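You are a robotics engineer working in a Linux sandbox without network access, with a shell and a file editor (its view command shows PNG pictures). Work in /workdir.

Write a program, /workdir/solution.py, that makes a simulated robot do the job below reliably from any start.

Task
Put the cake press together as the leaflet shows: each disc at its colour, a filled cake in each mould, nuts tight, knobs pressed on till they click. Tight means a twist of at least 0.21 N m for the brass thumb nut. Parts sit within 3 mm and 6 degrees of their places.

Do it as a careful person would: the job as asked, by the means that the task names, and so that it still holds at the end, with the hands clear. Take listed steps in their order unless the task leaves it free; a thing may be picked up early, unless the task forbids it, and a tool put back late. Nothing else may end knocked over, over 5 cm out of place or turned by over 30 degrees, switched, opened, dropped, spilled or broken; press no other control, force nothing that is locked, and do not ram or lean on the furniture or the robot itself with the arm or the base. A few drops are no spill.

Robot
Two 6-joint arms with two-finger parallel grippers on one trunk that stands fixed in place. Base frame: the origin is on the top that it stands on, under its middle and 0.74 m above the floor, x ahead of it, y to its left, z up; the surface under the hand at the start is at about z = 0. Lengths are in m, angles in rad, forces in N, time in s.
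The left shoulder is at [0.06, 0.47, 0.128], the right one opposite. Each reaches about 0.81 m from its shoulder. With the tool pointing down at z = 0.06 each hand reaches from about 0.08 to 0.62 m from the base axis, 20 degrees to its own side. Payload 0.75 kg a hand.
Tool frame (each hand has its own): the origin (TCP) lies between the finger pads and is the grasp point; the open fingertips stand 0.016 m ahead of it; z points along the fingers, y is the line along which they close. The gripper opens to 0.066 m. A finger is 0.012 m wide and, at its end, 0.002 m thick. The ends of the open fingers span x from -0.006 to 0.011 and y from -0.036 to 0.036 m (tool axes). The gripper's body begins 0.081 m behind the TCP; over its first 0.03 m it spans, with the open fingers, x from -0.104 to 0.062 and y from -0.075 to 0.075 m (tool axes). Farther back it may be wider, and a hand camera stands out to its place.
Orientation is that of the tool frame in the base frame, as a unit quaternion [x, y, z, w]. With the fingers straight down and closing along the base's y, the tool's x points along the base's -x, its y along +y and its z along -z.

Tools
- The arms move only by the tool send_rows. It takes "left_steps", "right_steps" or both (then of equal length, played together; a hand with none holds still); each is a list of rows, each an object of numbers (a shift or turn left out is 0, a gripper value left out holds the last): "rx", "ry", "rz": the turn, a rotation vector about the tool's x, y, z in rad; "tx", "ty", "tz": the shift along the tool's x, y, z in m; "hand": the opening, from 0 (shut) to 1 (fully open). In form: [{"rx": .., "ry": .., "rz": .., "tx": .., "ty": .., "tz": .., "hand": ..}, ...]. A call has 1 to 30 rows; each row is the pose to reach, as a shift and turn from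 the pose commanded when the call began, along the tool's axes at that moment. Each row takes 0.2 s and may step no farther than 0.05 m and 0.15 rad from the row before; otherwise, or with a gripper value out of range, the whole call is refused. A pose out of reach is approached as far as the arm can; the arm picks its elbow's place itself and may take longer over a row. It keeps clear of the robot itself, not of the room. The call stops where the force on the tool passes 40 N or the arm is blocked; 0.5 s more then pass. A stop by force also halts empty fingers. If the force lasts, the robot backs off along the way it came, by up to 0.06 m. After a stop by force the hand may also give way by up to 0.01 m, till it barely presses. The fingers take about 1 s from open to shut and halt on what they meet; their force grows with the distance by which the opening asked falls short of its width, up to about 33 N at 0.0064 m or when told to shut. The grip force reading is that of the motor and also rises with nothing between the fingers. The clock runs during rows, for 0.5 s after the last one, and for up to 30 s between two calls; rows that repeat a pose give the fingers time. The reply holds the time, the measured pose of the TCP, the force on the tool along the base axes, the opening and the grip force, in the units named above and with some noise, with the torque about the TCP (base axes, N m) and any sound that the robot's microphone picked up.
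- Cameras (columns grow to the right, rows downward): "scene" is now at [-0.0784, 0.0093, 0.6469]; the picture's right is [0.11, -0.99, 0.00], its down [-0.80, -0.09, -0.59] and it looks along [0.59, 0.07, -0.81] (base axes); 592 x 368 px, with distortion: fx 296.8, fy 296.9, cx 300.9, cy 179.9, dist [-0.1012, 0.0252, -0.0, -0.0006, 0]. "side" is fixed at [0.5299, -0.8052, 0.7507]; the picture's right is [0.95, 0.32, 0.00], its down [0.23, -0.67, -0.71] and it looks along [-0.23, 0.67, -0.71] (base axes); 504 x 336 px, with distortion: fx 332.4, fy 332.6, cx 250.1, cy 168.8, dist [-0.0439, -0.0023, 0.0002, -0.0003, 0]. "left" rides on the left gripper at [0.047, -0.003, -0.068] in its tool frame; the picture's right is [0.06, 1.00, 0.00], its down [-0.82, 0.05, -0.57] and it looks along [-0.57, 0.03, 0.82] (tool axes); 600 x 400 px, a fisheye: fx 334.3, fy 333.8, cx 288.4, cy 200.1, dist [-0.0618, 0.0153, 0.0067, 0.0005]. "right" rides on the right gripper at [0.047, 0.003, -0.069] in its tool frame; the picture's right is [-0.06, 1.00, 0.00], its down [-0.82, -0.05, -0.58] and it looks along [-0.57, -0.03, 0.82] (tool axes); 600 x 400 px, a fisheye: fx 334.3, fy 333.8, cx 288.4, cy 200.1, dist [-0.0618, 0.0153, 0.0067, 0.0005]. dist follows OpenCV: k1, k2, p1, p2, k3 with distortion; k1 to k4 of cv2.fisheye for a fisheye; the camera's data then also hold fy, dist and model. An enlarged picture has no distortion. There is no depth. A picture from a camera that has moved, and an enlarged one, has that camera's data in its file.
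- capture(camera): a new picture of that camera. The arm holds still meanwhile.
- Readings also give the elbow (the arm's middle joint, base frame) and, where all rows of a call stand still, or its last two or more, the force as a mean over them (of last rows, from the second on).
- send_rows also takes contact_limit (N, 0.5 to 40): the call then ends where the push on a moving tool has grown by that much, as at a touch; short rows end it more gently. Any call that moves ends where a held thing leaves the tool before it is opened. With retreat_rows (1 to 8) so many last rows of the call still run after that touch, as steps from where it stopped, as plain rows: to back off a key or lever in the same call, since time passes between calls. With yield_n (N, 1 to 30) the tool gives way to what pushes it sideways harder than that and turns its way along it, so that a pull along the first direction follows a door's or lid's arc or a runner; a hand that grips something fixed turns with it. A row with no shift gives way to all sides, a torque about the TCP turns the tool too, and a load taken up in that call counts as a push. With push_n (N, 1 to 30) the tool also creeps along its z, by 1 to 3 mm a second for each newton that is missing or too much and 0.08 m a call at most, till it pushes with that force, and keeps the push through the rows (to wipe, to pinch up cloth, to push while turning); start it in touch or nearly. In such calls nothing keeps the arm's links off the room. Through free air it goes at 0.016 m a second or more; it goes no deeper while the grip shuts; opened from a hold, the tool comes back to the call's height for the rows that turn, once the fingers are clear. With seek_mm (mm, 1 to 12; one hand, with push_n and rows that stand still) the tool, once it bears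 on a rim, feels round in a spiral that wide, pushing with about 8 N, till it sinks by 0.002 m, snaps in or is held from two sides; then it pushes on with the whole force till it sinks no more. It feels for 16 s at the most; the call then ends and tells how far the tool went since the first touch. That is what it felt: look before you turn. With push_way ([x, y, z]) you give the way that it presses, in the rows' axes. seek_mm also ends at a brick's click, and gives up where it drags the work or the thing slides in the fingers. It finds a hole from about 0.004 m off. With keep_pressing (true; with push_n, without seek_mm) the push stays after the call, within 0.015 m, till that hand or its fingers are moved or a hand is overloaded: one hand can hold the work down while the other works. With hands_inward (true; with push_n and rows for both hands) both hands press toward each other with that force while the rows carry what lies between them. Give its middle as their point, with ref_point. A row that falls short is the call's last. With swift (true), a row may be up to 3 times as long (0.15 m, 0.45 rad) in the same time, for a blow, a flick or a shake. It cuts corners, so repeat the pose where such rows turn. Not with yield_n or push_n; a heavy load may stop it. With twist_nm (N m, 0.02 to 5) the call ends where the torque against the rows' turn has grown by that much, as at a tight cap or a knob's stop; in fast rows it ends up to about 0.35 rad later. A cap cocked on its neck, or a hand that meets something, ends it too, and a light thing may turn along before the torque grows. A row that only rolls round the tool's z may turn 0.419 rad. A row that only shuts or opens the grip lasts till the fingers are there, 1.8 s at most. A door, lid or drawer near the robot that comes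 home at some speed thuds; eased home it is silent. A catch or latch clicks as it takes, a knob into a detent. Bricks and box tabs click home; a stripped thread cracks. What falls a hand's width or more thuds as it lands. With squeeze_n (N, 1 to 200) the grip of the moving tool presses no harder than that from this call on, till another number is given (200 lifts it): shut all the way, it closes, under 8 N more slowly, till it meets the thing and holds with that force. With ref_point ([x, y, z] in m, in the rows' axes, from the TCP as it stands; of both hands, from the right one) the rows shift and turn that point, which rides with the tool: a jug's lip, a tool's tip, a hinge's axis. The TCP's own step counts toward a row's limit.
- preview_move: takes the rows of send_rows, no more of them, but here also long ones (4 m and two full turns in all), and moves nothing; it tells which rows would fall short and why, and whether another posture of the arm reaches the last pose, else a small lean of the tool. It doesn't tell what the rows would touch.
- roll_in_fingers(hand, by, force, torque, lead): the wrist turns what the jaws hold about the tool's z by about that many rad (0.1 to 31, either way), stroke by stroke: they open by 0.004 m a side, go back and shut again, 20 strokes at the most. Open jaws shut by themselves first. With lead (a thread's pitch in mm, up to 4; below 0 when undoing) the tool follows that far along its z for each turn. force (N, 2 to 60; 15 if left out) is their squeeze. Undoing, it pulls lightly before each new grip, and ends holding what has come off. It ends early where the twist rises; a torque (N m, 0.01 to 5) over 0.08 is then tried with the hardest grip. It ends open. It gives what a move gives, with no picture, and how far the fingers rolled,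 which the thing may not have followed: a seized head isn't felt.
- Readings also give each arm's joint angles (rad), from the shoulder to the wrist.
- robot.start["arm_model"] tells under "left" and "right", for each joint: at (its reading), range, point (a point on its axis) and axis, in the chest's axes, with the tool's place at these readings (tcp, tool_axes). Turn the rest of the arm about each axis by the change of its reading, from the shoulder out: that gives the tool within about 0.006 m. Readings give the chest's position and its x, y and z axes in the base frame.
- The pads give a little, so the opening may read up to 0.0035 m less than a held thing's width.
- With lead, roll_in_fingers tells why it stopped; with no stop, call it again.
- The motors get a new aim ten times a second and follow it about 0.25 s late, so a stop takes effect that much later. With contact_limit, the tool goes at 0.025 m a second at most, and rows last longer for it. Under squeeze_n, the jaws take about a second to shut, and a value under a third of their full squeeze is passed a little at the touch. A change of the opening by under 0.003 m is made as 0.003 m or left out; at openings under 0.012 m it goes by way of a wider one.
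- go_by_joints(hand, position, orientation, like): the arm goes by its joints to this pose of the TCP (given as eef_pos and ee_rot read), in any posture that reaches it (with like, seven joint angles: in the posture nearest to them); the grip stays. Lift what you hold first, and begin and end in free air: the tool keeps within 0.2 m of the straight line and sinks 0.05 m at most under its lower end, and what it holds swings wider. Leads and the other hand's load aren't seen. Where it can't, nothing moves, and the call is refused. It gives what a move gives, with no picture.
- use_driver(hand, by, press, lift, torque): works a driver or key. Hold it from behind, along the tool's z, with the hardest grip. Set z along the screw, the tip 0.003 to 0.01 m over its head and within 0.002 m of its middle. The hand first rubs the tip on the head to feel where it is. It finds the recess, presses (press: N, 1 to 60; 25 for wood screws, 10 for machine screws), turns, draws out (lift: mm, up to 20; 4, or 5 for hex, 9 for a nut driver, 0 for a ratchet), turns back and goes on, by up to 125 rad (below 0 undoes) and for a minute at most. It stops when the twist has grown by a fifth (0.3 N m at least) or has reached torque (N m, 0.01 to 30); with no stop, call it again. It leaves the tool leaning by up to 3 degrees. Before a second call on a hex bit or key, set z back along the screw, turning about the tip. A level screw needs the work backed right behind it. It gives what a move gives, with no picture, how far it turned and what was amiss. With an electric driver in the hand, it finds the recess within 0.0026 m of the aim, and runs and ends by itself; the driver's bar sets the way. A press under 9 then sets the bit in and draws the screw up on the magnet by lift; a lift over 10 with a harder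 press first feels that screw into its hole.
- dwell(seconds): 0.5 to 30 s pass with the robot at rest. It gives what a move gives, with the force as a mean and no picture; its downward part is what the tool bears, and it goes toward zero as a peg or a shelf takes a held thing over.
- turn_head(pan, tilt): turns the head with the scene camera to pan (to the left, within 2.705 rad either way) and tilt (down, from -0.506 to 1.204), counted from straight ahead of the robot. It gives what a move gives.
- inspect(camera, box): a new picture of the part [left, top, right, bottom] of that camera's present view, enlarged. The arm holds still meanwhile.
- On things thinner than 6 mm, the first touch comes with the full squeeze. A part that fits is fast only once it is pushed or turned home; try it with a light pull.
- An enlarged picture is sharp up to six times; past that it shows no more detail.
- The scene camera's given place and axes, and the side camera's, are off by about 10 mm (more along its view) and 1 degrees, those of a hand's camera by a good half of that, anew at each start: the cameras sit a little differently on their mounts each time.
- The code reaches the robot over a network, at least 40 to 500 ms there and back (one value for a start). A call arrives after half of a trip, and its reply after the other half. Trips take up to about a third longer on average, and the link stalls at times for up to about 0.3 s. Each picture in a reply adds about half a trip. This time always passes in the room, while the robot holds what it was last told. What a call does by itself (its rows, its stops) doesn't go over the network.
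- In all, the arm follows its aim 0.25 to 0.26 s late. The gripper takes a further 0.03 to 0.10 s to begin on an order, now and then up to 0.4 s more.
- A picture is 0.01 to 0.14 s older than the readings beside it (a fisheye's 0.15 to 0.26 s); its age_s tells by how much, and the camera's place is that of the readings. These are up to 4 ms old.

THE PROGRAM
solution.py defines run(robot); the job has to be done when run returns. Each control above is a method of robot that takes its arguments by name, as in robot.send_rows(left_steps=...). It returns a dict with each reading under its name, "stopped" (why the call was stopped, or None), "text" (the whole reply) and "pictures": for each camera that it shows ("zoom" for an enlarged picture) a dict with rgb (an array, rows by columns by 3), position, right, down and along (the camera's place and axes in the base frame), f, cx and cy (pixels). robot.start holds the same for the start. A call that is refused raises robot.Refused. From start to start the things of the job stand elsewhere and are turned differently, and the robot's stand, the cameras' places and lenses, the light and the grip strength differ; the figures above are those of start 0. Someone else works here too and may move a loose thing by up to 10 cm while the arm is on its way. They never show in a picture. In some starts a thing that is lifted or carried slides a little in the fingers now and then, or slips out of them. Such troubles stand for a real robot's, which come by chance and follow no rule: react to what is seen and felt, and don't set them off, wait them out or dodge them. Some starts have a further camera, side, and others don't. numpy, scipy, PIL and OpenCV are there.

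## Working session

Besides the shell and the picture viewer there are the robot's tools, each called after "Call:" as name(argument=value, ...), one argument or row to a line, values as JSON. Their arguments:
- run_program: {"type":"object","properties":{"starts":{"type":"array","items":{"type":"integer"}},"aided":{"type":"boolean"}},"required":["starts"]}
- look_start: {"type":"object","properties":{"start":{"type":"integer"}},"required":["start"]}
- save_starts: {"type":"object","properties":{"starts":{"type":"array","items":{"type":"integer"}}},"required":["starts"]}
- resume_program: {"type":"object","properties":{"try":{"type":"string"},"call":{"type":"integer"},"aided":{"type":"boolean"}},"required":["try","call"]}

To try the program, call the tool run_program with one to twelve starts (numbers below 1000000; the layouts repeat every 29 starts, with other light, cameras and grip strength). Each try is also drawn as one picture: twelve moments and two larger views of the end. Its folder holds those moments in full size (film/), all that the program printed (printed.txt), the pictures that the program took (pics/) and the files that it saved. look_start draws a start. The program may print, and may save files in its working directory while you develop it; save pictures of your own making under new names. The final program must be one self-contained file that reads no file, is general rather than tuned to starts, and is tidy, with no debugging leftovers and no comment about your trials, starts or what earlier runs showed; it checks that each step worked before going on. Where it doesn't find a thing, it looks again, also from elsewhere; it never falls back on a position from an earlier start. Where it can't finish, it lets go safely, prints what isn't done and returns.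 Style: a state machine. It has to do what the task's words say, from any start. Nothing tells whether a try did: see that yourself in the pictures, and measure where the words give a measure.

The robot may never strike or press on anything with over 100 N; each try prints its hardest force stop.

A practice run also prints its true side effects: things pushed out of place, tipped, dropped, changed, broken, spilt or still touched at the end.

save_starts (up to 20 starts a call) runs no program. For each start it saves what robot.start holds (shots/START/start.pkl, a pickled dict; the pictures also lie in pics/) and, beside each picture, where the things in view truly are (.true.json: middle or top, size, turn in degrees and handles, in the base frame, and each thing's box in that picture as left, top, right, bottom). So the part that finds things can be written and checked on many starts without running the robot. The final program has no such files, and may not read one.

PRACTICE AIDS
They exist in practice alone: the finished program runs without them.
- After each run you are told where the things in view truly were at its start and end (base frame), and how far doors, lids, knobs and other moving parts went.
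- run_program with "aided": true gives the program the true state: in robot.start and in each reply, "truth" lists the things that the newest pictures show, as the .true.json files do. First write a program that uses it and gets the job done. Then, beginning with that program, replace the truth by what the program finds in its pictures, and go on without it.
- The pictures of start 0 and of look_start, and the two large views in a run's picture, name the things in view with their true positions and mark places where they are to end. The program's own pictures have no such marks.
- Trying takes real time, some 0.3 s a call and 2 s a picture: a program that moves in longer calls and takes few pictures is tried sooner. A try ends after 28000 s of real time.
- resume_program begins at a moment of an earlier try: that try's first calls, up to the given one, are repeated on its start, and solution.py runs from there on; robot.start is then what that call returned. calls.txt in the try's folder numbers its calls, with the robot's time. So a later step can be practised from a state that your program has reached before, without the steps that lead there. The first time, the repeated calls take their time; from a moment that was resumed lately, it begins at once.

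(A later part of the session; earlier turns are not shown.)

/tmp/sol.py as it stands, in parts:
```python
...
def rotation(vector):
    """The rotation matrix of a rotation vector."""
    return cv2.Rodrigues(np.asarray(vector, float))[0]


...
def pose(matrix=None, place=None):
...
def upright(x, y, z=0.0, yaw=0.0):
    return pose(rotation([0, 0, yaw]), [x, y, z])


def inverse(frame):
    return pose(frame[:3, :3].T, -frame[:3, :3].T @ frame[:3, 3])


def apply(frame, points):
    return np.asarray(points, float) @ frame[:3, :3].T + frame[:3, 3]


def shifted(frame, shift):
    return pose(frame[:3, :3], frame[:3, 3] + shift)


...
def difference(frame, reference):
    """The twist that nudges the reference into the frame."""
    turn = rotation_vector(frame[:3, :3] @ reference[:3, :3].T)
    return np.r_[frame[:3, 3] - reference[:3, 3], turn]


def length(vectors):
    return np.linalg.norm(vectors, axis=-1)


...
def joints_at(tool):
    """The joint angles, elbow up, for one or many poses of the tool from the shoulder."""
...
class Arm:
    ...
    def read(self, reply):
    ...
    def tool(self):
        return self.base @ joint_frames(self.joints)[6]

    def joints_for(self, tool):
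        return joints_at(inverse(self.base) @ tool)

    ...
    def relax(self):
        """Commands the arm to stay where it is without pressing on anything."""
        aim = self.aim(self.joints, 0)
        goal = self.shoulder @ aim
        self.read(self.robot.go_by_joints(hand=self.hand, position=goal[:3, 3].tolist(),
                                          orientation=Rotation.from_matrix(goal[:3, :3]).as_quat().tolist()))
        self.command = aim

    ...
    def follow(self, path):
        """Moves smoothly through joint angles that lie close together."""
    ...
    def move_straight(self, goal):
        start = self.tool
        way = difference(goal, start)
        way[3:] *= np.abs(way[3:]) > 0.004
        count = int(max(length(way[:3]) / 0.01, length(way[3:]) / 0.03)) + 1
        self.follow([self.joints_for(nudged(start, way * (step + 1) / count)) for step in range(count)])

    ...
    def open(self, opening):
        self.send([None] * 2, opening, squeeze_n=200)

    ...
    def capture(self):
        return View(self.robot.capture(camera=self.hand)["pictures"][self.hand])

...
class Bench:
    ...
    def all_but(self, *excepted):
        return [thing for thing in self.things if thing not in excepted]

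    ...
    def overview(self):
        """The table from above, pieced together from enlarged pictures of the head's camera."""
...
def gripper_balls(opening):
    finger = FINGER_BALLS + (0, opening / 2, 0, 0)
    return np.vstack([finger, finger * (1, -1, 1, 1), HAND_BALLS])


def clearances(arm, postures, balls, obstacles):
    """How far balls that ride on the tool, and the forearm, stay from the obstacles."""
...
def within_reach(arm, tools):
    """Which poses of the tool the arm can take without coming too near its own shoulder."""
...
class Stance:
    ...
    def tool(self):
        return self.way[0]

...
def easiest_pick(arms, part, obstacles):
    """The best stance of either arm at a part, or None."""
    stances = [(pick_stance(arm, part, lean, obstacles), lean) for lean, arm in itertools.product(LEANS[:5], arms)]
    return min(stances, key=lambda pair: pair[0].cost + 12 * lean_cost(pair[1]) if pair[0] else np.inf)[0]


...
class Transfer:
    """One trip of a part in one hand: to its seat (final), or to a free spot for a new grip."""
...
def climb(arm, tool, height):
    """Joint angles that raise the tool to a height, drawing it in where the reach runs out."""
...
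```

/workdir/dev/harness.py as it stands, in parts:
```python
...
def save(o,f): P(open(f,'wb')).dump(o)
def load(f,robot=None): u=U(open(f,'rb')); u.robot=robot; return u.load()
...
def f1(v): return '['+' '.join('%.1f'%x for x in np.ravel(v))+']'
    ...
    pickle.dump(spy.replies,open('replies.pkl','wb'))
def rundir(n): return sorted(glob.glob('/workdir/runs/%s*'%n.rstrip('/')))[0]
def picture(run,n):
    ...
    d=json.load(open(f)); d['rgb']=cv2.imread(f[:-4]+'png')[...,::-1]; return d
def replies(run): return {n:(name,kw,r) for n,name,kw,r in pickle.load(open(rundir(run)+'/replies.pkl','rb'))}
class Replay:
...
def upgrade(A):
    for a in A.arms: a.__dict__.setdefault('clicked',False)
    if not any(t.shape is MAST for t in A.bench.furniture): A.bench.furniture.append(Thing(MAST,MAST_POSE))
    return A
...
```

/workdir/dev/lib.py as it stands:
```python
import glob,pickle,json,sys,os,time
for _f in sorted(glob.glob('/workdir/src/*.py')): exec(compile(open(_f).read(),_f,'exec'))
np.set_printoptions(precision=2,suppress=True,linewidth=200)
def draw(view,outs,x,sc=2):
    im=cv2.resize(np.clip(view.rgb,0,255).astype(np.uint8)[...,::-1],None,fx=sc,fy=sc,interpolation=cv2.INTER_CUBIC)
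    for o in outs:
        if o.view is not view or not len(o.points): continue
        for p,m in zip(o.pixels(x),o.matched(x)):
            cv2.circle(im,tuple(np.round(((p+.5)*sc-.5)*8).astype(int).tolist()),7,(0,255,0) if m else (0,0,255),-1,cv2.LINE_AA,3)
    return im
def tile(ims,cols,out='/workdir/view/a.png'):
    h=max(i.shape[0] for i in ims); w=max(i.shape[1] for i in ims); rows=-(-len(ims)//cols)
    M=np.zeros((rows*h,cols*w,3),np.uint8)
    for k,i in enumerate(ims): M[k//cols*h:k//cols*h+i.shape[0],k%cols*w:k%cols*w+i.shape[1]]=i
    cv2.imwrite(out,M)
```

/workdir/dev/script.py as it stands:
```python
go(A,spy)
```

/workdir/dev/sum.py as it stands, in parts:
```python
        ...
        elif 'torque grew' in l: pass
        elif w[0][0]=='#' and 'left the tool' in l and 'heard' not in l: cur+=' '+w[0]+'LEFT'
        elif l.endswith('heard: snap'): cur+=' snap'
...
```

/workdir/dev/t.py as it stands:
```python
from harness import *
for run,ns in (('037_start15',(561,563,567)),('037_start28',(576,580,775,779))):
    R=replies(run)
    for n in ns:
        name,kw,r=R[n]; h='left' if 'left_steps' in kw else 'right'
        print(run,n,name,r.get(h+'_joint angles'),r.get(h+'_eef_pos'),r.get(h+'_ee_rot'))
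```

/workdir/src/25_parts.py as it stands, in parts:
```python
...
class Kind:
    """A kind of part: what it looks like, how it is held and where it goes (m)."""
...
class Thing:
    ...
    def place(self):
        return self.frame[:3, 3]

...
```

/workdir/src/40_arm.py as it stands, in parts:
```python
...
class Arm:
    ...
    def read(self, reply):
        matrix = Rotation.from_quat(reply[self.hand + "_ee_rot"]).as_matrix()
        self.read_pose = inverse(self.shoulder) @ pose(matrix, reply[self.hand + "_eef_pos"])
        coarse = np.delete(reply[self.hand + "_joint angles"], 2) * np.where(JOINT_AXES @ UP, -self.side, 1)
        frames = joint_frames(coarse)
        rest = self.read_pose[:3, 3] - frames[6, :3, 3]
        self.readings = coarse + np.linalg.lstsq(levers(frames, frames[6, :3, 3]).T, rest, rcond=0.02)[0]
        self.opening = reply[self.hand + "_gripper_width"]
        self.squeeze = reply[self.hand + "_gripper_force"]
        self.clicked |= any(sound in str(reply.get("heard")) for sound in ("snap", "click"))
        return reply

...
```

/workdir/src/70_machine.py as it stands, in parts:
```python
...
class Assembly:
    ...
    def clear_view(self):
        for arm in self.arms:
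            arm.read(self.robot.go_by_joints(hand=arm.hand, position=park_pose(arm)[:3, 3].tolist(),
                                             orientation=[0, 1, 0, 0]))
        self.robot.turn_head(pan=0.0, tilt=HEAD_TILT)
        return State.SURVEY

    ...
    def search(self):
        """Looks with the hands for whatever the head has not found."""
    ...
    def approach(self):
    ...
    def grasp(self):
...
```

View /workdir/view/a.png

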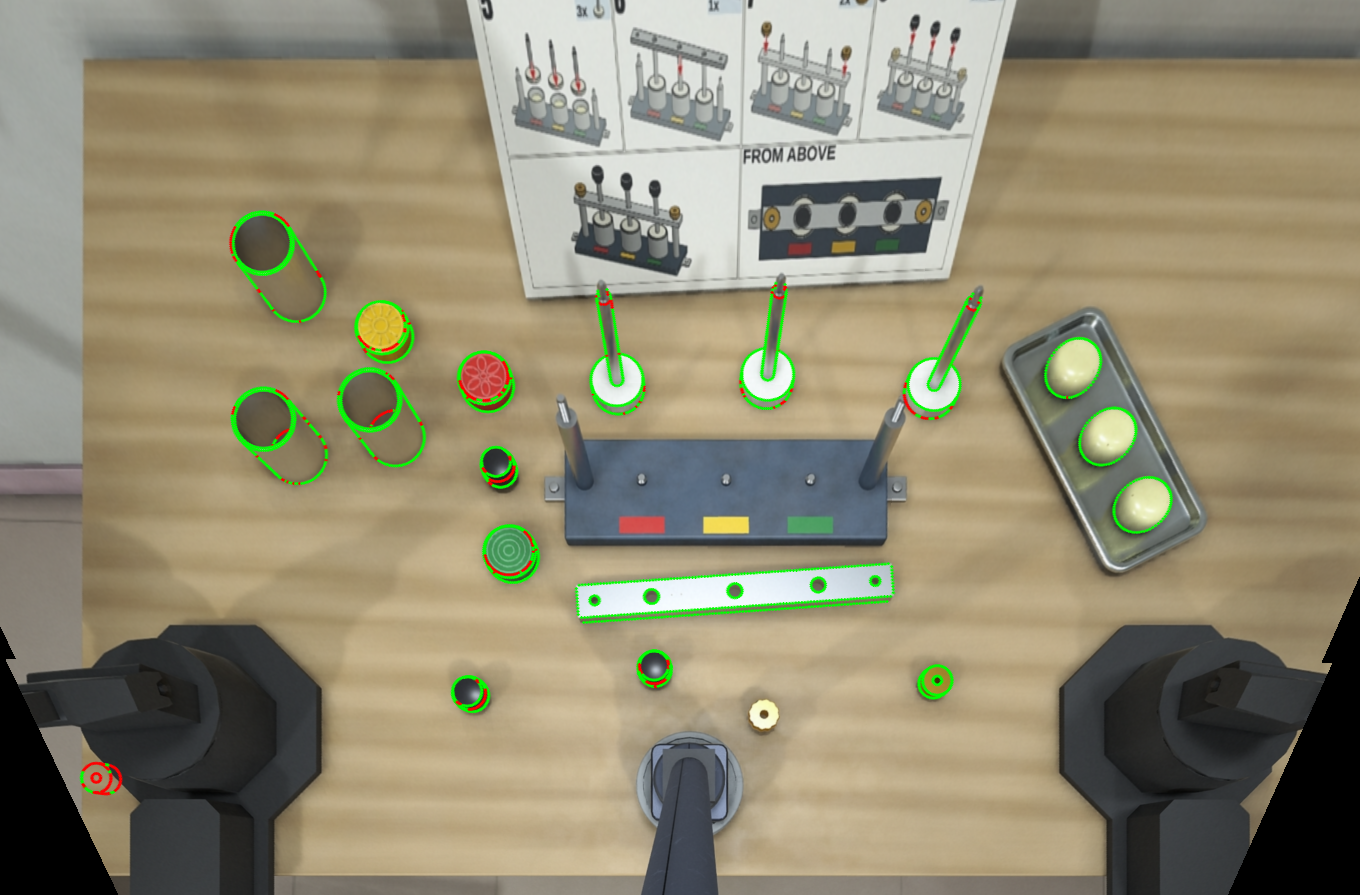

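```bash
cd /workdir/dev
cat > so.py <<'E'
"""all slip-outs"""
from harness import *
for d in sorted(glob.glob('/workdir/runs/%s*'%sys.argv[1])):
    run=os.path.basename(d)
    if not os.path.exists(d+'/replies.pkl'): continue
    R={n:(name,kw,r) for n,name,kw,r in pickle.load(open(d+'/replies.pkl','rb'))}
    cks=sorted(glob.glob(d+'/ck/*'),key=os.path.getmtime)
    for n,(name,kw,r) in R.items():
        if r.get('stopped') and 'left the tool' in str(r['stopped']):
            ck=[f for f in cks if int(os.path.basename(f)[:4])<n][-1]
            try: A=upgrade(load(ck)[0])
            except Exception as e: print(run,n,'?'); continue
            a=A.arm; a.read(r)
            k=sum('GRASP' in f for f in cks[:cks.index(ck)+1])
            print(run,n,os.path.basename(ck)[5:-4],A.job[0].name,'grasp#',k,'from pick',f1((a.tool[:3,3]-A.transfer.pick.tool[:3,3])*1000),'w',f1(a.opening*1000),r.get('heard'),str(r['stopped'])[:60])
E
python so.py '03[07]' | grep -v "^030.* cake"
```

```text
030_start21 479 CARRY bar grasp# 15 from pick [-1.3 -0.4 74.1] w [0.0] None stopped in row 5 (right hand): the held thing left the tool;
030_start21 553 CARRY nut grasp# 18 from pick [1.0 -3.5 110.0] w [0.0] None stopped in row 9 (left hand): the held thing left the tool; 
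037_start11 153 CARRY mould grasp# 4 from pick [1.3 1.2 135.6] w [0.0] None stopped in row 9 (left hand): the held thing left the tool; 
037_start23 266 CARRY cake grasp# 8 from pick [36.9 71.0 134.6] w [17.4] thud stopped in row 11 (right hand): the held thing left the tool
037_start23 635 CARRY plunger grasp# 12 from pick [39.3 5.3 96.8] w [0.0] None stopped in row 7 (left hand): the held thing left the tool; 
037_start25 414 CARRY plunger grasp# 11 from pick [1.0 -1.4 84.9] w [0.0] None stopped in row 8 (left hand): the held thing left the tool; 
037_start27 558 CARRY nut grasp# 18 from pick [-1.1 0.2 111.6] w [0.0] None stopped in row 8 (right hand): the held thing left the tool;
```

```bash
cd /workdir/dev; python - <<'E'
from harness import *
for run,nm in(('037_start23','plunger'),('037_start27','nut'),('037_start27','knob')):
    R=replies(run); T=[r['truth'] for n,(name,kw,r) in R.items() if r.get('truth')]
    seen={}
    for t in T[-30:]:
        for x in (t['things'] if isinstance(t,dict) else t):
            if nm in x['name']: seen[x['name']+str(np.round(x['centre'],2))]=x
    for x in seen.values(): print(x)
    if isinstance(T[-1],dict): print(T[-1].keys())
E
python sum.py 037_start27 17 | cut -c1-300 | tail -22; ls ../runs/037_start27/film
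```

```text
{'name': 'plunger', 'centre': [0.252, 0.096, 0.113], 'size': [0.051, 0.051, 0.114], 'yaw': 77.0, 'tilt': 0, 'foot_top_z': [0.056, 0.17]}
{'name': 'plunger', 'centre': [0.012, 0.118, 0.015], 'size': [0.051, 0.051, 0.114], 'yaw': -126.0, 'tilt': 102, 'foot_top_z': [-0.029, 0.06]}
{'name': 'plunger', 'centre': [0.251, 0.015, 0.113], 'size': [0.051, 0.051, 0.114], 'yaw': 20.0, 'tilt': 0, 'foot_top_z': [0.056, 0.17]}
{'name': 'black knob', 'centre': [0.091, 0.166, 0.014], 'size': [0.032, 0.032, 0.027], 'yaw': -89.0, 'tilt': 0, 'foot_top_z': [0.0, 0.027]}
{'name': 'black knob', 'centre': [0.233, 0.214, 0.014], 'size': [0.032, 0.032, 0.027], 'yaw': -74.0, 'tilt': 0, 'foot_top_z': [0.0, 0.027]}
{'name': 'black knob', 'centre': [0.135, 0.3, 0.014], 'size': [0.032, 0.032, 0.027], 'yaw': -56.0, 'tilt': 0, 'foot_top_z': [0.0, 0.027]}
#466 nut 0 l l0 c0.0: w=28.1 SCREW#488 TIGHTEN#531 t=1091 [0.2 0.3 -0.6] tilt 0.0
#543 nut 1 r l0 c0.0: w=28.3 #558LEFT
   !! CARRY: the right arm was stopped: stopped in row 8 (right hand): the held thing left the tool; t SURVEY#560
#571 nut 1 r l0 c2.0: ov232:part0.44 ov233:part0.48 w=28.6 ov234:part0.27 ov235:part0.29 ov236:part0.48 ov237:part0.31 ov238:part0.38 ov239:part0.46 ov240:part0.31 ov241:part0.34 ov242:part0.46 ov243:regr0.10
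   !! SCREW: the nut does not sit straight on its stud SCREW#587 SURVEY#594
#608 nut 1 r l0 c12.5: ov244:plac0.44
   !! VERIFY: the nut does not sit in its place t=1218 [-0.5 -6.4 3.2] tilt 0.0 SURVEY#618
#629 nut 1 r l0 c15.7:
   !! VERIFY: the nut does not sit in its place t=1242 [1.3 -8.4 3.9] tilt 0.0 SURVEY#637
#648 nut 1 r l0 c16.2: ov249:plac0.41 ov250:plac0.47 t=1273 [0.6 -4.1 3.7] tilt 0.0 ov252:regr0.22
   !! SCREW: the nut does not sit straight on its stud SCREW#657 SURVEY#662
#674 nut 1 r l0 c18.5:
   !! VERIFY: the nut does not sit in its place t=1313 [-0.6 -6.7 3.0] tilt 0.0 SURVEY#684
#695 CHOOSE
   !! Not done: nut 2, knob 1, knob 2, knob 3 GIVE_UP#695
00_0s.png
01_52s.png
02_104s.png
03_148s.png
04_216s.png
05_303s.png
06_479s.png
07_658s.png
08_817s.png
09_956s.png
10_1179s.png
11_1324s.png
```

```bash
cd /workdir/dev; cp -r ../src ../src_037; cat > drop.py <<'E'
go(A,spy,until=lambda A:A.state is State.CHOOSE)
rng=np.random.default_rng(int(abs(A.bench.loose[0].place[0])*1e5))
cakes=0
for part in sorted(A.bench.loose,key=lambda p:[NUT,KNOB,DISC,MOULD,CAKE,BAR,PLUNGER].index(p.kind)):
    cakes+=part.kind is CAKE
    if part.kind is CAKE and cakes>1: continue
    try:
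        stance=easiest_pick(A.arms,part,A.bench.all_but(part))
        if stance is None: continue
        A.transfer=Transfer(part,0,stance,upright(1,1),False,0); A.job=(part.kind,0)
        A.approach(); A.grasp(); arm=A.arm
        for k in range(30):
            g=shifted(arm.tool,0.05*UP)@pose(rotation([0,rng.choice([-1,1])*rng.uniform(.75-.025*k,.9-.025*k),0]))
            if within_reach(arm,g) and clearances(arm,arm.joints_for(g)[None],gripper_balls(.066),A.bench.things).min()>.008: arm.move_straight(g); break
        arm.open(FULL_OPENING); arm.held=None; arm.follow(climb(arm,arm.tool,0.17))
        log('dropped',part.kind.name,k,spy.n)
    except (Setback,spy.Refused) as e:
        log('setback',part.kind.name,e); A.arm.held=None; A.arm.open(FULL_OPENING)
A.use(None); A.transfer=None; A.job=None; A.state=State.SURVEY
save((A,{'pictures':{'scene':spy.start['pictures']['scene']}}),'ck/%04d_SURVEY.pkl'%spy.n)
plan=A.bench.overview(); T=spy.capture(camera='scene')['truth']
save((plan,T,A.bench),'plan.pkl')
for t in T: log(t['name'],t['centre'],t['tilt'],t['yaw'])
E
cp drop.py script.py; : > resume.txt
```

```text
(no output)
```

Call:
run_program(
  starts=[19,26,28],
  aided=true,
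)

```text
start 19: the program ran to its end; ended at 590 s after 284 calls; force stops 0; side effects: none; picture: runs/038_start19/film.png
truly, at the start (base frame, m): red pattern disc middle [0.415, 0.21, 0.007], turned 40.0 degrees; tall ring mould middle [0.277, 0.383, 0.025], turned 21.0 degrees; filled cake middle [0.232, -0.46, 0.017], turned -88.0 degrees; plunger middle [0.43, -0.041, 0.057], turned -138.0 degrees; yellow pattern disc middle [0.408, 0.077, 0.007], turned 127.0 degrees; tall ring mould middle [0.272, 0.292, 0.025], turned -106.0 degrees; filled cake middle [0.307, -0.457, 0.017], turned -18.0 degrees; plunger middle [0.11, -0.327, 0.057], turned -1.0 degrees; green pattern disc middle [0.328, 0.2, 0.007], turned -146.0 degrees; tall ring mould middle [0.449, 0.315, 0.025], turned -38.0 degrees; filled cake middle [0.382, -0.454, 0.017], turned 52.0 degrees; plunger middle [0.407, -0.217, 0.057], turned 179.0 degrees; guide bar middle [0.097, 0.05, 0.006], turned -84.0 degrees; black knob middle [0.211, 0.215, 0.014], turned 90.0 degrees; black knob middle [0.07, 0.262, 0.014], turned -163.0 degrees; black knob middle [0.155, 0.271, 0.014], turned 167.0 degrees
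truly, at the end (base frame, m): red pattern disc middle [0.454, 0.182, 0.007], turned 43.0 degrees; tall ring mould middle [0.278, 0.384, 0.029], turned 70.0 degrees; filled cake middle [0.206, -0.464, 0.021], turned -78.0 degrees; plunger middle [0.456, -0.012, 0.057], turned -170.0 degrees; yellow pattern disc middle [0.44, 0.05, 0.007], turned 123.0 degrees; tall ring mould middle [0.206, 0.349, 0.025], turned -107.0 degrees; filled cake middle [0.307, -0.457, 0.017], turned -18.0 degrees; plunger middle [0.15, -0.243, 0.015], turned -35.0 degrees; green pattern disc middle [0.341, 0.186, 0.007], turned -148.0 degrees; tall ring mould middle [0.509, 0.293, 0.025], turned -39.0 degrees; filled cake middle [0.382, -0.454, 0.017], turned 52.0 degrees; plunger middle [0.444, -0.072, 0.015], turned -57.0 degrees; guide bar middle [0.091, -0.048, 0.006], turned -83.0 degrees; black knob middle [0.225, 0.255, 0.014], turned 143.0 degrees; black knob middle [0.073, 0.235, 0.014], turned -162.0 degrees; black knob middle [0.226, 0.1, 0.016], turned -56.0 degrees

start 26: the program ran to its end; ended at 571 s after 281 calls; force stops 0; side effects: none; picture: runs/038_start26/film.png
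truly, at the start (base frame, m): red pattern disc middle [0.415, 0.262, 0.007], turned -28.0 degrees; tall ring mould middle [0.294, 0.369, 0.025], turned 10.0 degrees; filled cake middle [0.225, -0.411, 0.017], turned -91.0 degrees; plunger middle [0.284, -0.292, 0.057], turned 113.0 degrees; yellow pattern disc middle [0.391, 0.105, 0.007], turned -47.0 degrees; tall ring mould middle [0.404, 0.423, 0.025], turned 60.0 degrees; filled cake middle [0.3, -0.413, 0.017], turned -21.0 degrees; plunger middle [0.362, -0.137, 0.057], turned -54.0 degrees; green pattern disc middle [0.304, 0.253, 0.007], turned -61.0 degrees; tall ring mould middle [0.605, 0.257, 0.025], turned 80.0 degrees; filled cake middle [0.375, -0.414, 0.017], turned 49.0 degrees; plunger middle [0.491, -0.319, 0.057], turned -167.0 degrees; guide bar middle [0.137, -0.016, 0.006], turned -97.0 degrees; black knob middle [0.057, 0.152, 0.014], turned -65.0 degrees; black knob middle [0.126, 0.209, 0.014], turned -71.0 degrees; black knob middle [0.111, 0.315, 0.014], turned -169.0 degrees
truly, at the end (base frame, m):

start 28: the program ran to its end; ended at 730 s after 307 calls; force stops 0; side effects: none; picture: runs/038_start28/film.png
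truly, at the start (base frame, m): red pattern disc middle [0.385, 0.167, 0.007], turned -112.0 degrees; tall ring mould middle [0.343, 0.411, 0.025], turned -59.0 degrees; filled cake middle [0.244, -0.43, 0.017], turned -101.0 degrees; plunger middle [0.398, 0.015, 0.057], turned 34.0 degrees; yellow pattern disc middle [0.478, 0.215, 0.007], turned -89.0 degrees; tall ring mould middle [0.379, 0.302, 0.025], turned -85.0 degrees; filled cake middle [0.318, -0.444, 0.017], turned -31.0 degrees; plunger middle [0.604, -0.352, 0.057], turned 80.0 degrees; green pattern disc middle [0.179, 0.091, 0.007], turned -85.0 degrees; tall ring mould middle [0.587, 0.336, 0.025], turned 165.0 degrees; filled cake middle [0.392, -0.458, 0.017], turned 39.0 degrees; plunger middle [0.4, -0.259, 0.057], turned 153.0 degrees; guide bar middle [0.109, 0.053, 0.006], turned 94.0 degrees; black knob middle [0.286, 0.189, 0.014], turned -59.0 degrees; black knob middle [0.297, 0.249, 0.014], turned -97.0 degrees; black knob middle [0.06, 0.336, 0.014], turned -74.0 degrees
truly, at the end (base frame, m): red pattern disc middle [0.439, 0.122, 0.007], turned -107.0 degrees; tall ring mould middle [0.432, 0.409, 0.025], turned -53.0 degrees; filled cake middle [0.228, -0.436, 0.017], turned -104.0 degrees; plunger middle [0.435, -0.027, 0.057], turned 33.0 degrees; yellow pattern disc middle [0.514, 0.19, 0.007], turned -111.0 degrees; tall ring mould middle [0.314, 0.341, 0.025], turned -84.0 degrees; filled cake middle [0.318, -0.444, 0.017], turned -31.0 degrees; plunger middle [0.661, -0.341, 0.057], turned 82.0 degrees; green pattern disc middle [0.158, 0.154, 0.016], turned 151.0 degrees; tall ring mould middle [0.666, 0.322, 0.025], turned 166.0 degrees; filled cake middle [0.392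, -0.458, 0.017], turned 39.0 degrees; plunger middle [0.456, -0.066, 0.015], turned 82.0 degrees; guide bar middle [0.107, 0.072, 0.006], turned 93.0 degrees; black knob middle [0.134, 0.184, 0.014], turned -89.0 degrees; black knob middle [0.322, 0.207, 0.014], turned 46.0 degrees; black knob middle [0.06, 0.336, 0.014], turned -74.0 degrees
```

```bash
cd /workdir/dev
for s in 19 26 28; do echo == $s; grep -v -E "^\s|^CHOOSE|^dropped" ../runs/038_start$s/log.txt | awk '{printf "%s; ",$0}' | sed 's/pattern //g; s/tall ring //g'; echo; done
python - <<'E'
from harness import *
ims=[]
for s in (19,26,28):
    plan,T,b=load('/workdir/runs/038_start%d/plan.pkl'%s)
    ims.append(draw(plan,[],0,1)[130:800,150:1250])
tile(ims[:2],1); cv2.imwrite('/workdir/view/b.png',ims[2])
E
```

```text
== 19
setback bar the bar is not where it was; red disc [0.454, 0.182, 0.007] 0 43.0; mould [0.278, 0.384, 0.029] 90 70.0; filled cake [0.206, -0.464, 0.021] 15 -78.0; plunger [0.456, -0.012, 0.057] 0 -170.0; yellow disc [0.44, 0.05, 0.007] 0 123.0; mould [0.206, 0.349, 0.025] 0 -107.0; filled cake [0.307, -0.457, 0.017] 0 -18.0; plunger [0.15, -0.243, 0.015] 102 -35.0; green disc [0.341, 0.186, 0.007] 0 -148.0; mould [0.509, 0.293, 0.025] 0 -39.0; filled cake [0.382, -0.454, 0.017] 0 52.0; plunger [0.444, -0.072, 0.015] 102 -57.0; guide bar [0.091, -0.048, 0.006] 0 -83.0; black knob [0.225, 0.255, 0.014] 180 143.0; black knob [0.073, 0.235, 0.014] 180 -162.0; black knob [0.226, 0.1, 0.016] 90 -56.0; 
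== 26
setback mould the mould is not where it was; setback mould the left arm was stopped: stopped in row 7 (left hand): the held thing left the tool; the commanded pose is now the measured one; setback bar the right arm was stopped: stopped in row 10 (right hand): the held thing left the tool; the commanded pose is now the measured one; 
== 28
setback nut the right hand does not get where it should; setback knob the left hand does not get where it should; red disc [0.439, 0.122, 0.007] 0 -107.0; mould [0.432, 0.409, 0.025] 0 -53.0; filled cake [0.228, -0.436, 0.017] 0 -104.0; plunger [0.435, -0.027, 0.057] 0 33.0; yellow disc [0.514, 0.19, 0.007] 0 -111.0; mould [0.314, 0.341, 0.025] 0 -84.0; filled cake [0.318, -0.444, 0.017] 0 -31.0; plunger [0.661, -0.341, 0.057] 0 82.0; green disc [0.158, 0.154, 0.016] 156 151.0; mould [0.666, 0.322, 0.025] 0 166.0; filled cake [0.392, -0.458, 0.017] 0 39.0; plunger [0.456, -0.066, 0.015] 102 82.0; guide bar [0.107, 0.072, 0.006] 0 93.0; black knob [0.134, 0.184, 0.014] 180 -89.0; black knob [0.322, 0.207, 0.014] 180 46.0; black knob [0.06, 0.336, 0.014] 0 -74.0; 
```

View /workdir/view/a.png

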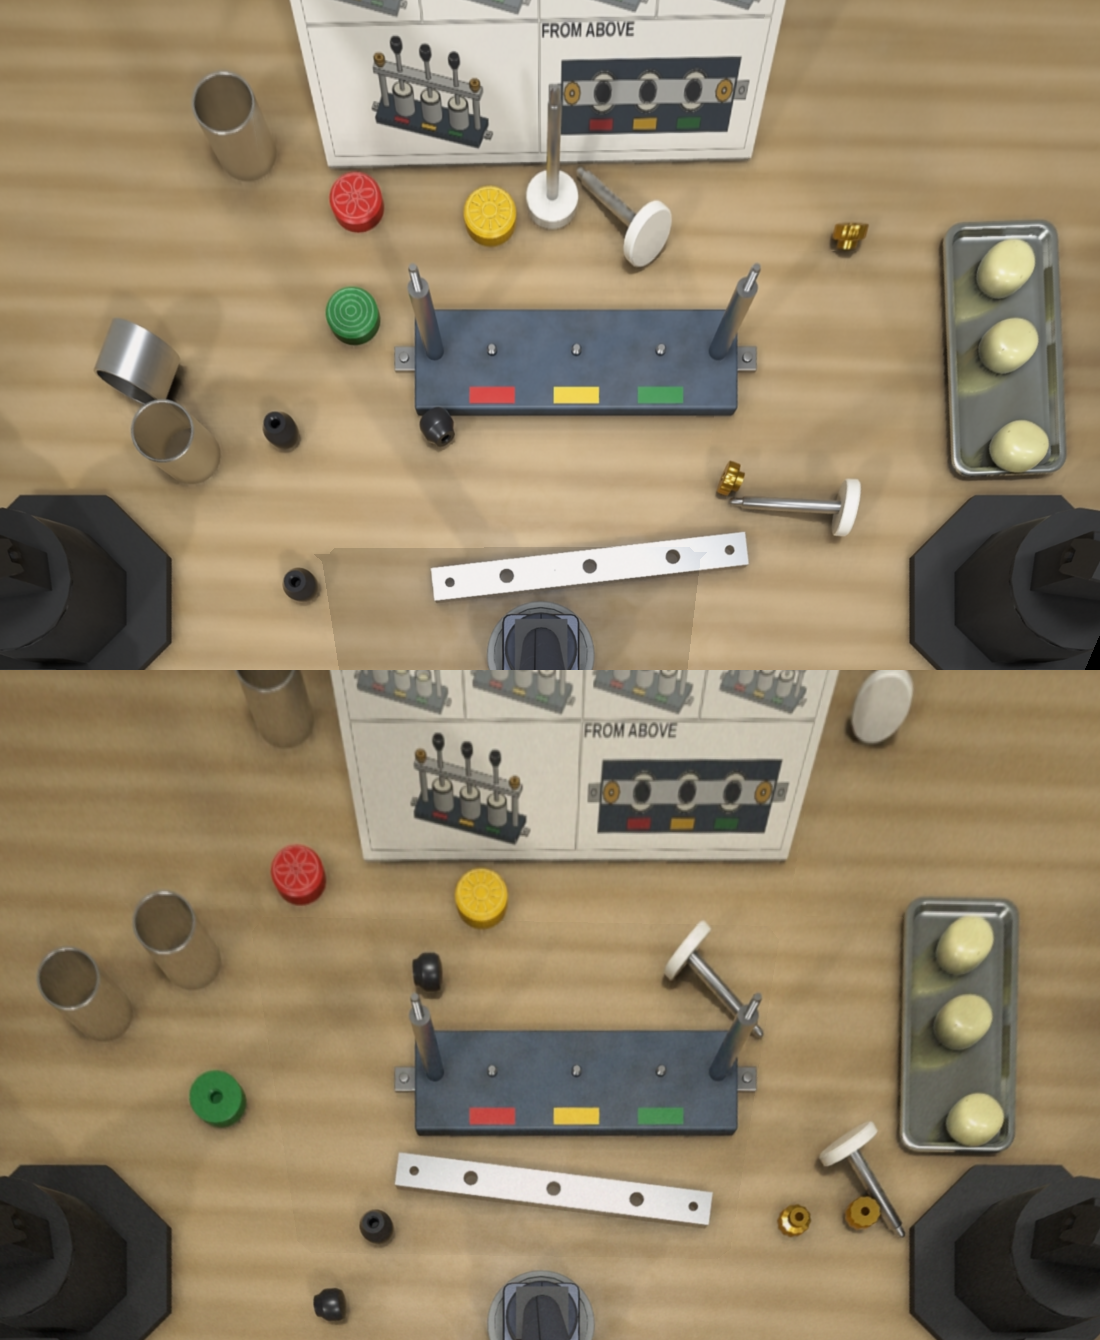

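View /workdir/view/b.png

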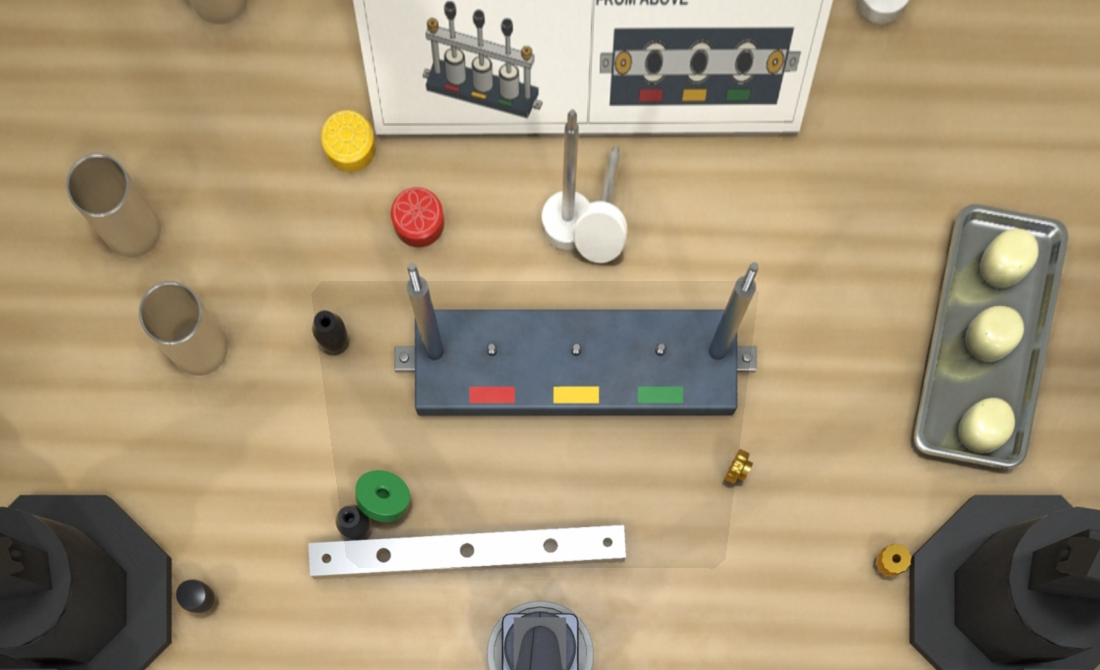

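```bash
cd /workdir/dev
cat > body.py <<'E'
A.clear_view()
out=[]
for arm in A.arms:
    side=arm.side
    arm.relax()
    arm.follow(np.linspace(arm.joints,arm.joints_for(arm.shoulder@upright(0,0,0,-side*1.2)@pose(DOWNWARD,(.3,0,.08))),40))
    for waist in ((1.2,) if side<0 else (1.2,.5)):
      for z in (0.02,0.05,0.08,0.12,0.16,0.22) if waist>1 else (.02,.08):
        for roll in (0,45,90,135,165,-90) if side>0 and waist>1 else (0,90):
            for lean in (0,20,-20):
                tools=[upright(0,0,0,-side*waist)@upright(r,0,z-.128,roll*DEG)@pose(rotation([0,-lean*DEG,0])@DOWNWARD) for r in np.linspace(.26,.086,30)]
                rows=[dict(zip(ROW_KEYS,difference(inverse(arm.command)@t,np.eye(4)).tolist())) for t in tools]
                try: txt=spy.r.preview_move(**{arm.hand+'_steps':rows})['text']
                except spy.Refused as e: txt='REFUSED '+str(e)
                out.append((arm.hand,waist,z,roll,lean,tools,txt))
pickle.dump(out,open('body.pkl','wb'))
E
cp body.py script.py
```

```text
(no output)
```

Call:
run_program(
  starts=[15],
)

```text
start 15: the program ran to its end; ended at 63 s after 163 calls; force stops 0; side effects: none; picture: runs/039_start15/film.png
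truly, at the start (base frame, m): red pattern disc middle [0.397, 0.206, 0.007], turned -142.0 degrees; tall ring mould middle [0.296, 0.283, 0.025], turned 134.0 degrees; filled cake middle [0.304, -0.49, 0.017], turned -59.0 degrees; plunger middle [0.597, -0.302, 0.057], turned 1.0 degrees; yellow pattern disc middle [0.418, 0.064, 0.007], turned -30.0 degrees; tall ring mould middle [0.394, 0.307, 0.025], turned -103.0 degrees; filled cake middle [0.369, -0.452, 0.017], turned 11.0 degrees; plunger middle [0.422, -0.155, 0.057], turned -99.0 degrees; green pattern disc middle [0.302, 0.191, 0.007], turned -47.0 degrees; tall ring mould middle [0.538, 0.288, 0.025], turned -115.0 degrees; filled cake middle [0.433, -0.414, 0.017], turned 81.0 degrees; plunger middle [0.358, -0.29, 0.057], turned -79.0 degrees; guide bar middle [0.14, -0.006, 0.006], turned -99.0 degrees; black knob middle [0.046, 0.157, 0.014], turned 156.0 degrees; black knob middle [0.104, 0.292, 0.014], turned 22.0 degrees; black knob middle [0.183, 0.341, 0.014], turned -34.0 degrees
truly, at the end (base frame, m): red pattern disc middle [0.397, 0.206, 0.007], turned -142.0 degrees; tall ring mould middle [0.296, 0.283, 0.025], turned 134.0 degrees; filled cake middle [0.304, -0.49, 0.017], turned -59.0 degrees; plunger middle [0.597, -0.302, 0.057], turned 1.0 degrees; yellow pattern disc middle [0.418, 0.064, 0.007], turned -30.0 degrees; tall ring mould middle [0.394, 0.307, 0.025], turned -103.0 degrees; filled cake middle [0.369, -0.452, 0.017], turned 11.0 degrees; plunger middle [0.422, -0.155, 0.057], turned -99.0 degrees; green pattern disc middle [0.302, 0.191, 0.007], turned -47.0 degrees; tall ring mould middle [0.538, 0.288, 0.025], turned -115.0 degrees; filled cake middle [0.433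, -0.414, 0.017], turned 81.0 degrees; plunger middle [0.358, -0.29, 0.057], turned -79.0 degrees; guide bar middle [0.14, -0.006, 0.006], turned -99.0 degrees; black knob middle [0.046, 0.157, 0.014], turned 156.0 degrees; black knob middle [0.104, 0.292, 0.014], turned 22.0 degrees; black knob middle [0.183, 0.341, 0.014], turned -34.0 degrees
```

```bash
cd /workdir/dev; python - <<'E'
import pickle,re
o=pickle.load(open('/workdir/runs/039_start15/body.pkl','rb'))
print(o[0][-1][:900]); print(o[1][-1][:900]); print(len(o))
E
```

```text
left hand would fall short: row 23, 24, 25, 26, 27, 28, 29, 30 (row 23: the arm would meet the robot's body; short by 0.008 m and 0.0 rad; no clear posture reaches the last pose from here)
left hand would fall short: row 13, 14, 15, 16, 17, 18, 19, 20, 21, 22, 23, 24, 25, 26, 27, 28, 29, 30 (row 13: the arm would meet the robot's body; short by 0.007 m and 0.0 rad; no clear posture reaches the last pose from here)
156
```

```bash
cd /workdir/dev; cat > body2.py <<'E'
from harness import *
import re
o=pickle.load(open('/workdir/runs/039_start15/body.pkl','rb'))
rs=np.linspace(.26,.086,30); last=None; D=[]
for hand,waist,z,roll,lean,tools,txt in o:
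    m=re.search(r'\(row (\d+): ([^;]*)',txt); k=int(m[1])-1 if m else None
    if (hand,waist,z)!=last: print('\n',hand[0],waist,z,end=': '); last=(hand,waist,z)
    if lean==0: print('|',roll,end=': ')
    if k is None: print('ok' if 'REF' not in txt else 'REF',end=' '); continue
    w=apply(tools[k],-HAND*UP); q=joints_at(tools[k])
    print('%.0f%s'%(rs[k]*1000,'' if 'body' in m[2] else '*'),end=' ')
    D.append((hand,z,roll,lean,k,tools,m[2]))
print(); print(set(d[-1] for d in D))
for hand,z,roll,lean,k,tools,why in D:
    if hand=='left' and roll in(0,165) and k: t=tools[k]; print(z,roll,lean,'r %.0f'%(rs[k]*1000),'wrist r %.0f'%(length(apply(t,-HAND*UP)[:2])*1000),joints_at(t)[[1,2,4]],why[-12:])
E
python body2.py
```

```text
 l 1.2 0.02: | 0: 128 188 110 | 45: 164 182 152 | 90: 164 170 176 | 135: 158 140 194 | 165: 152 116 242 | -90: 164 176 170 
 l 1.2 0.05: | 0: 122 140 116 | 45: 158 170 146 | 90: 158 158 164 | 135: 152 140 164 | 165: 134 116 188 | -90: 158 164 158 
 l 1.2 0.08: | 0: 116 116 116 | 45: 140 146 140 | 90: 146 146 146 | 135: 134 134 140 | 165: 116 116 152 | -90: 146 146 146 
 l 1.2 0.12: | 0: ok ok ok | 45: 86 110 86 | 90: 92 98 98 | 135: 86 86 98 | 165: ok ok 116 | -90: 92 98 98 
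 l 1.2 0.16: | 0: ok ok ok | 45: ok ok ok | 90: ok ok ok | 135: ok ok ok | 165: ok ok ok | -90: ok ok ok 
 l 1.2 0.22: | 0: ok ok ok | 45: ok ok ok | 90: ok ok ok | 135: ok ok ok | 165: ok ok ok | -90: ok ok ok 
 l 0.5 0.02: | 0: 128 200 116 | 90: 170 176 170 
 l 0.5 0.08: | 0: 116 122 122 | 90: 152 158 152 
 r 1.2 0.02: | 0: 128 188 116 | 90: 164 176 170 
 r 1.2 0.05: | 0: 122 140 116 | 90: 158 164 158 
 r 1.2 0.08: | 0: 116 116 116 | 90: 146 152 146 
 r 1.2 0.12: | 0: ok ok ok | 90: 92 98 98 
 r 1.2 0.16: | 0: ok ok ok | 90: ok ok ok 
 r 1.2 0.22: | 0: ok ok ok | 90: ok ok ok 
{"the arm would meet the robot's body"}
0.02 0 0 r 128 wrist r 128 [-0.52  2.81  0.85] robot's body
0.02 0 20 r 188 wrist r 120 [-0.5   2.86  0.44] robot's body
0.02 0 -20 r 110 wrist r 178 [-0.26  2.68  1.07] robot's body
0.02 165 0 r 152 wrist r 152 [-0.41  2.74  0.81] robot's body
0.02 165 20 r 116 wrist r 183 [-0.24  2.67  1.06] robot's body
0.02 165 -20 r 242 wrist r 177 [-0.26  2.69  0.41] robot's body
0.05 0 0 r 122 wrist r 122 [-0.66  2.76  1.04] robot's body
0.05 0 20 r 140 wrist r 72 [-0.93  2.9   0.82] robot's body
0.05 0 -20 r 116 wrist r 184 [-0.35  2.61  1.22] robot's body
0.05 165 0 r 134 wrist r 134 [-0.6   2.73  1.01] robot's body
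0.05 165 20 r 116 wrist r 183 [-0.35  2.62  1.22] robot's body
0.05 165 -20 r 188 wrist r 123 [-0.61  2.79  0.66] robot's body
0.08 0 0 r 116 wrist r 116 [-0.76  2.7   1.21] robot's body
0.08 0 20 r 116 wrist r 48 [-1.15  2.85  1.1 ] robot's body
0.08 0 -20 r 116 wrist r 184 [-0.43  2.55  1.37] robot's body
0.08 165 0 r 116 wrist r 116 [-0.76  2.7   1.21] robot's body
0.08 165 20 r 116 wrist r 183 [-0.44  2.56  1.36] robot's body
0.08 165 -20 r 152 wrist r 88 [-0.9   2.79  0.94] robot's body
0.12 165 -20 r 116 wrist r 53 [-1.14  2.71  1.28] robot's body
0.02 0 0 r 128 wrist r 128 [-0.52  2.81  0.85] robot's body
0.02 0 20 r 200 wrist r 132 [-0.45  2.82  0.41] robot's body
0.02 0 -20 r 116 wrist r 184 [-0.24  2.66  1.07] robot's body
0.08 0 0 r 116 wrist r 116 [-0.76  2.7   1.21] robot's body
0.08 0 20 r 122 wrist r 54 [-1.11  2.84  1.07] robot's body
0.08 0 -20 r 122 wrist r 190 [-0.41  2.54  1.36] robot's body
```

```bash
cd /workdir/dev; cat > body3.py <<'E'
from harness import *
import re
o=pickle.load(open('/workdir/runs/039_start15/body.pkl','rb'))
T=[];OK=[];names=[]
for hand,waist,z,roll,lean,tools,txt in o:
    m=re.search(r'\(row (\d+): ([^;]*)',txt); k=int(m[1])-1 if m else None
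    if k: T.append((tools[k]+tools[k-1])/2); names.append((hand,waist,z,roll,lean))
    else: OK.append(tools[-1])
T=np.array(T);OK=np.array(OK)
def gap(p,T):
    balls=np.array([(p[0],p[1],p[2],p[3]),(p[0],-p[1],p[2],p[3]),(p[4],0,p[5],p[6]),(p[7],p[11],p[8],p[9]),(p[7],-p[11],p[8],p[9])])*MM
    c=balls[:,:3]@T[:,:3,:3].transpose(0,2,1)+T[:,None,:3,3]
    c[...,2]=np.maximum(c[...,2]-p[10]*MM,0)
    return (length(c)-balls[:,3]).min(1)/MM
best=None; rng=np.random.default_rng(0)
for i in range(150):
    p0=np.array([0,50,-50,110,-60,-120,110,0,-150,110,-20,10.])+rng.normal(0,20,12)
    r=least_squares(lambda p:np.r_[gap(p,T),np.minimum(gap(p,OK),0)],p0)
    if best is None or r.cost<best.cost: best=r
print(best.x.round(0)); g=gap(best.x,T); print(g.std(),g.min(),g.max())
for i in np.argsort(-abs(g))[:10]: print(names[i],g[i].round(1))
# the failures in real runs
for run in ('037_start15','037_start28','038_start28','024_start1'):
    out=[]
    for n,(name,kw,r) in replies(run).items():
        if 'body' in r['text']:
            h='left' if 'left_steps' in kw else 'right'
            t=pose(Rotation.from_quat(r[h+'_ee_rot']).as_matrix(),np.array(r[h+'_eef_pos'])-(*np.array(SHOULDERS[h])*MM,.128))
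            out.append('%.0f(r%.0f z%.0f roll%.0f w%.0f)'%(gap(best.x,t[None])[0],length(t[:2,3])*1000,r[h+'_eef_pos'][2]*1000,r[h+'_joint angles'][6]/DEG,r[h+'_gripper_width']*1000))
    print(run,' '.join(out[::5]))
E
python body3.py
```

```text
[   1.   -1.    1.  121.  -19. -199.  229.    1.  -39.  140.  -91.   36.]
4.721523079910601 -9.147348878651373 18.239037850077217
('left', 1.2, 0.12, 165, -20) 18.2
('left', 1.2, 0.08, 45, -20) 13.3
('left', 0.5, 0.08, 0, -20) 10.2
('left', 1.2, 0.08, 135, 20) 9.6
('left', 1.2, 0.02, 165, 20) -9.1
('left', 1.2, 0.02, 0, -20) -8.9
('left', 0.5, 0.08, 90, 20) 8.8
('left', 1.2, 0.08, 165, -20) 7.8
('left', 1.2, 0.02, -90, 0) -7.0
('right', 1.2, 0.02, 90, 0) -7.0
037_start15 16(r134 z94 roll-27 w44) 13(r135 z88 roll-26 w44) -0(r134 z70 roll24 w44) 0(r135 z71 roll25 w44) 0(r134 z72 roll24 w44) 0(r133 z73 roll24 w44) 1(r134 z72 roll24 w44) 0(r136 z68 roll24 w44)
037_start28 -6(r123 z49 roll-8 w44) -6(r123 z47 roll-9 w44) 16(r133 z98 roll-32 w47) 15(r133 z96 roll-32 w47)
038_start28 
024_start1 1(r133 z89 roll37 w47) -0(r135 z84 roll36 w47) -1(r136 z81 roll35 w47) -1(r136 z83 roll36 w46) -1(r138 z80 roll34 w46) -0(r136 z83 roll36 w46) -2(r138 z80 roll35 w46) -1(r136 z82 roll36 w46) -1(r137 z79 roll35 w46) -1(r135 z84 roll36 w46) -1(r137 z82 roll35 w46) 1(r136 z84 roll36 w46) -2(r137 z80 roll35 w46) -2(r137 z79 roll34 w46)
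```

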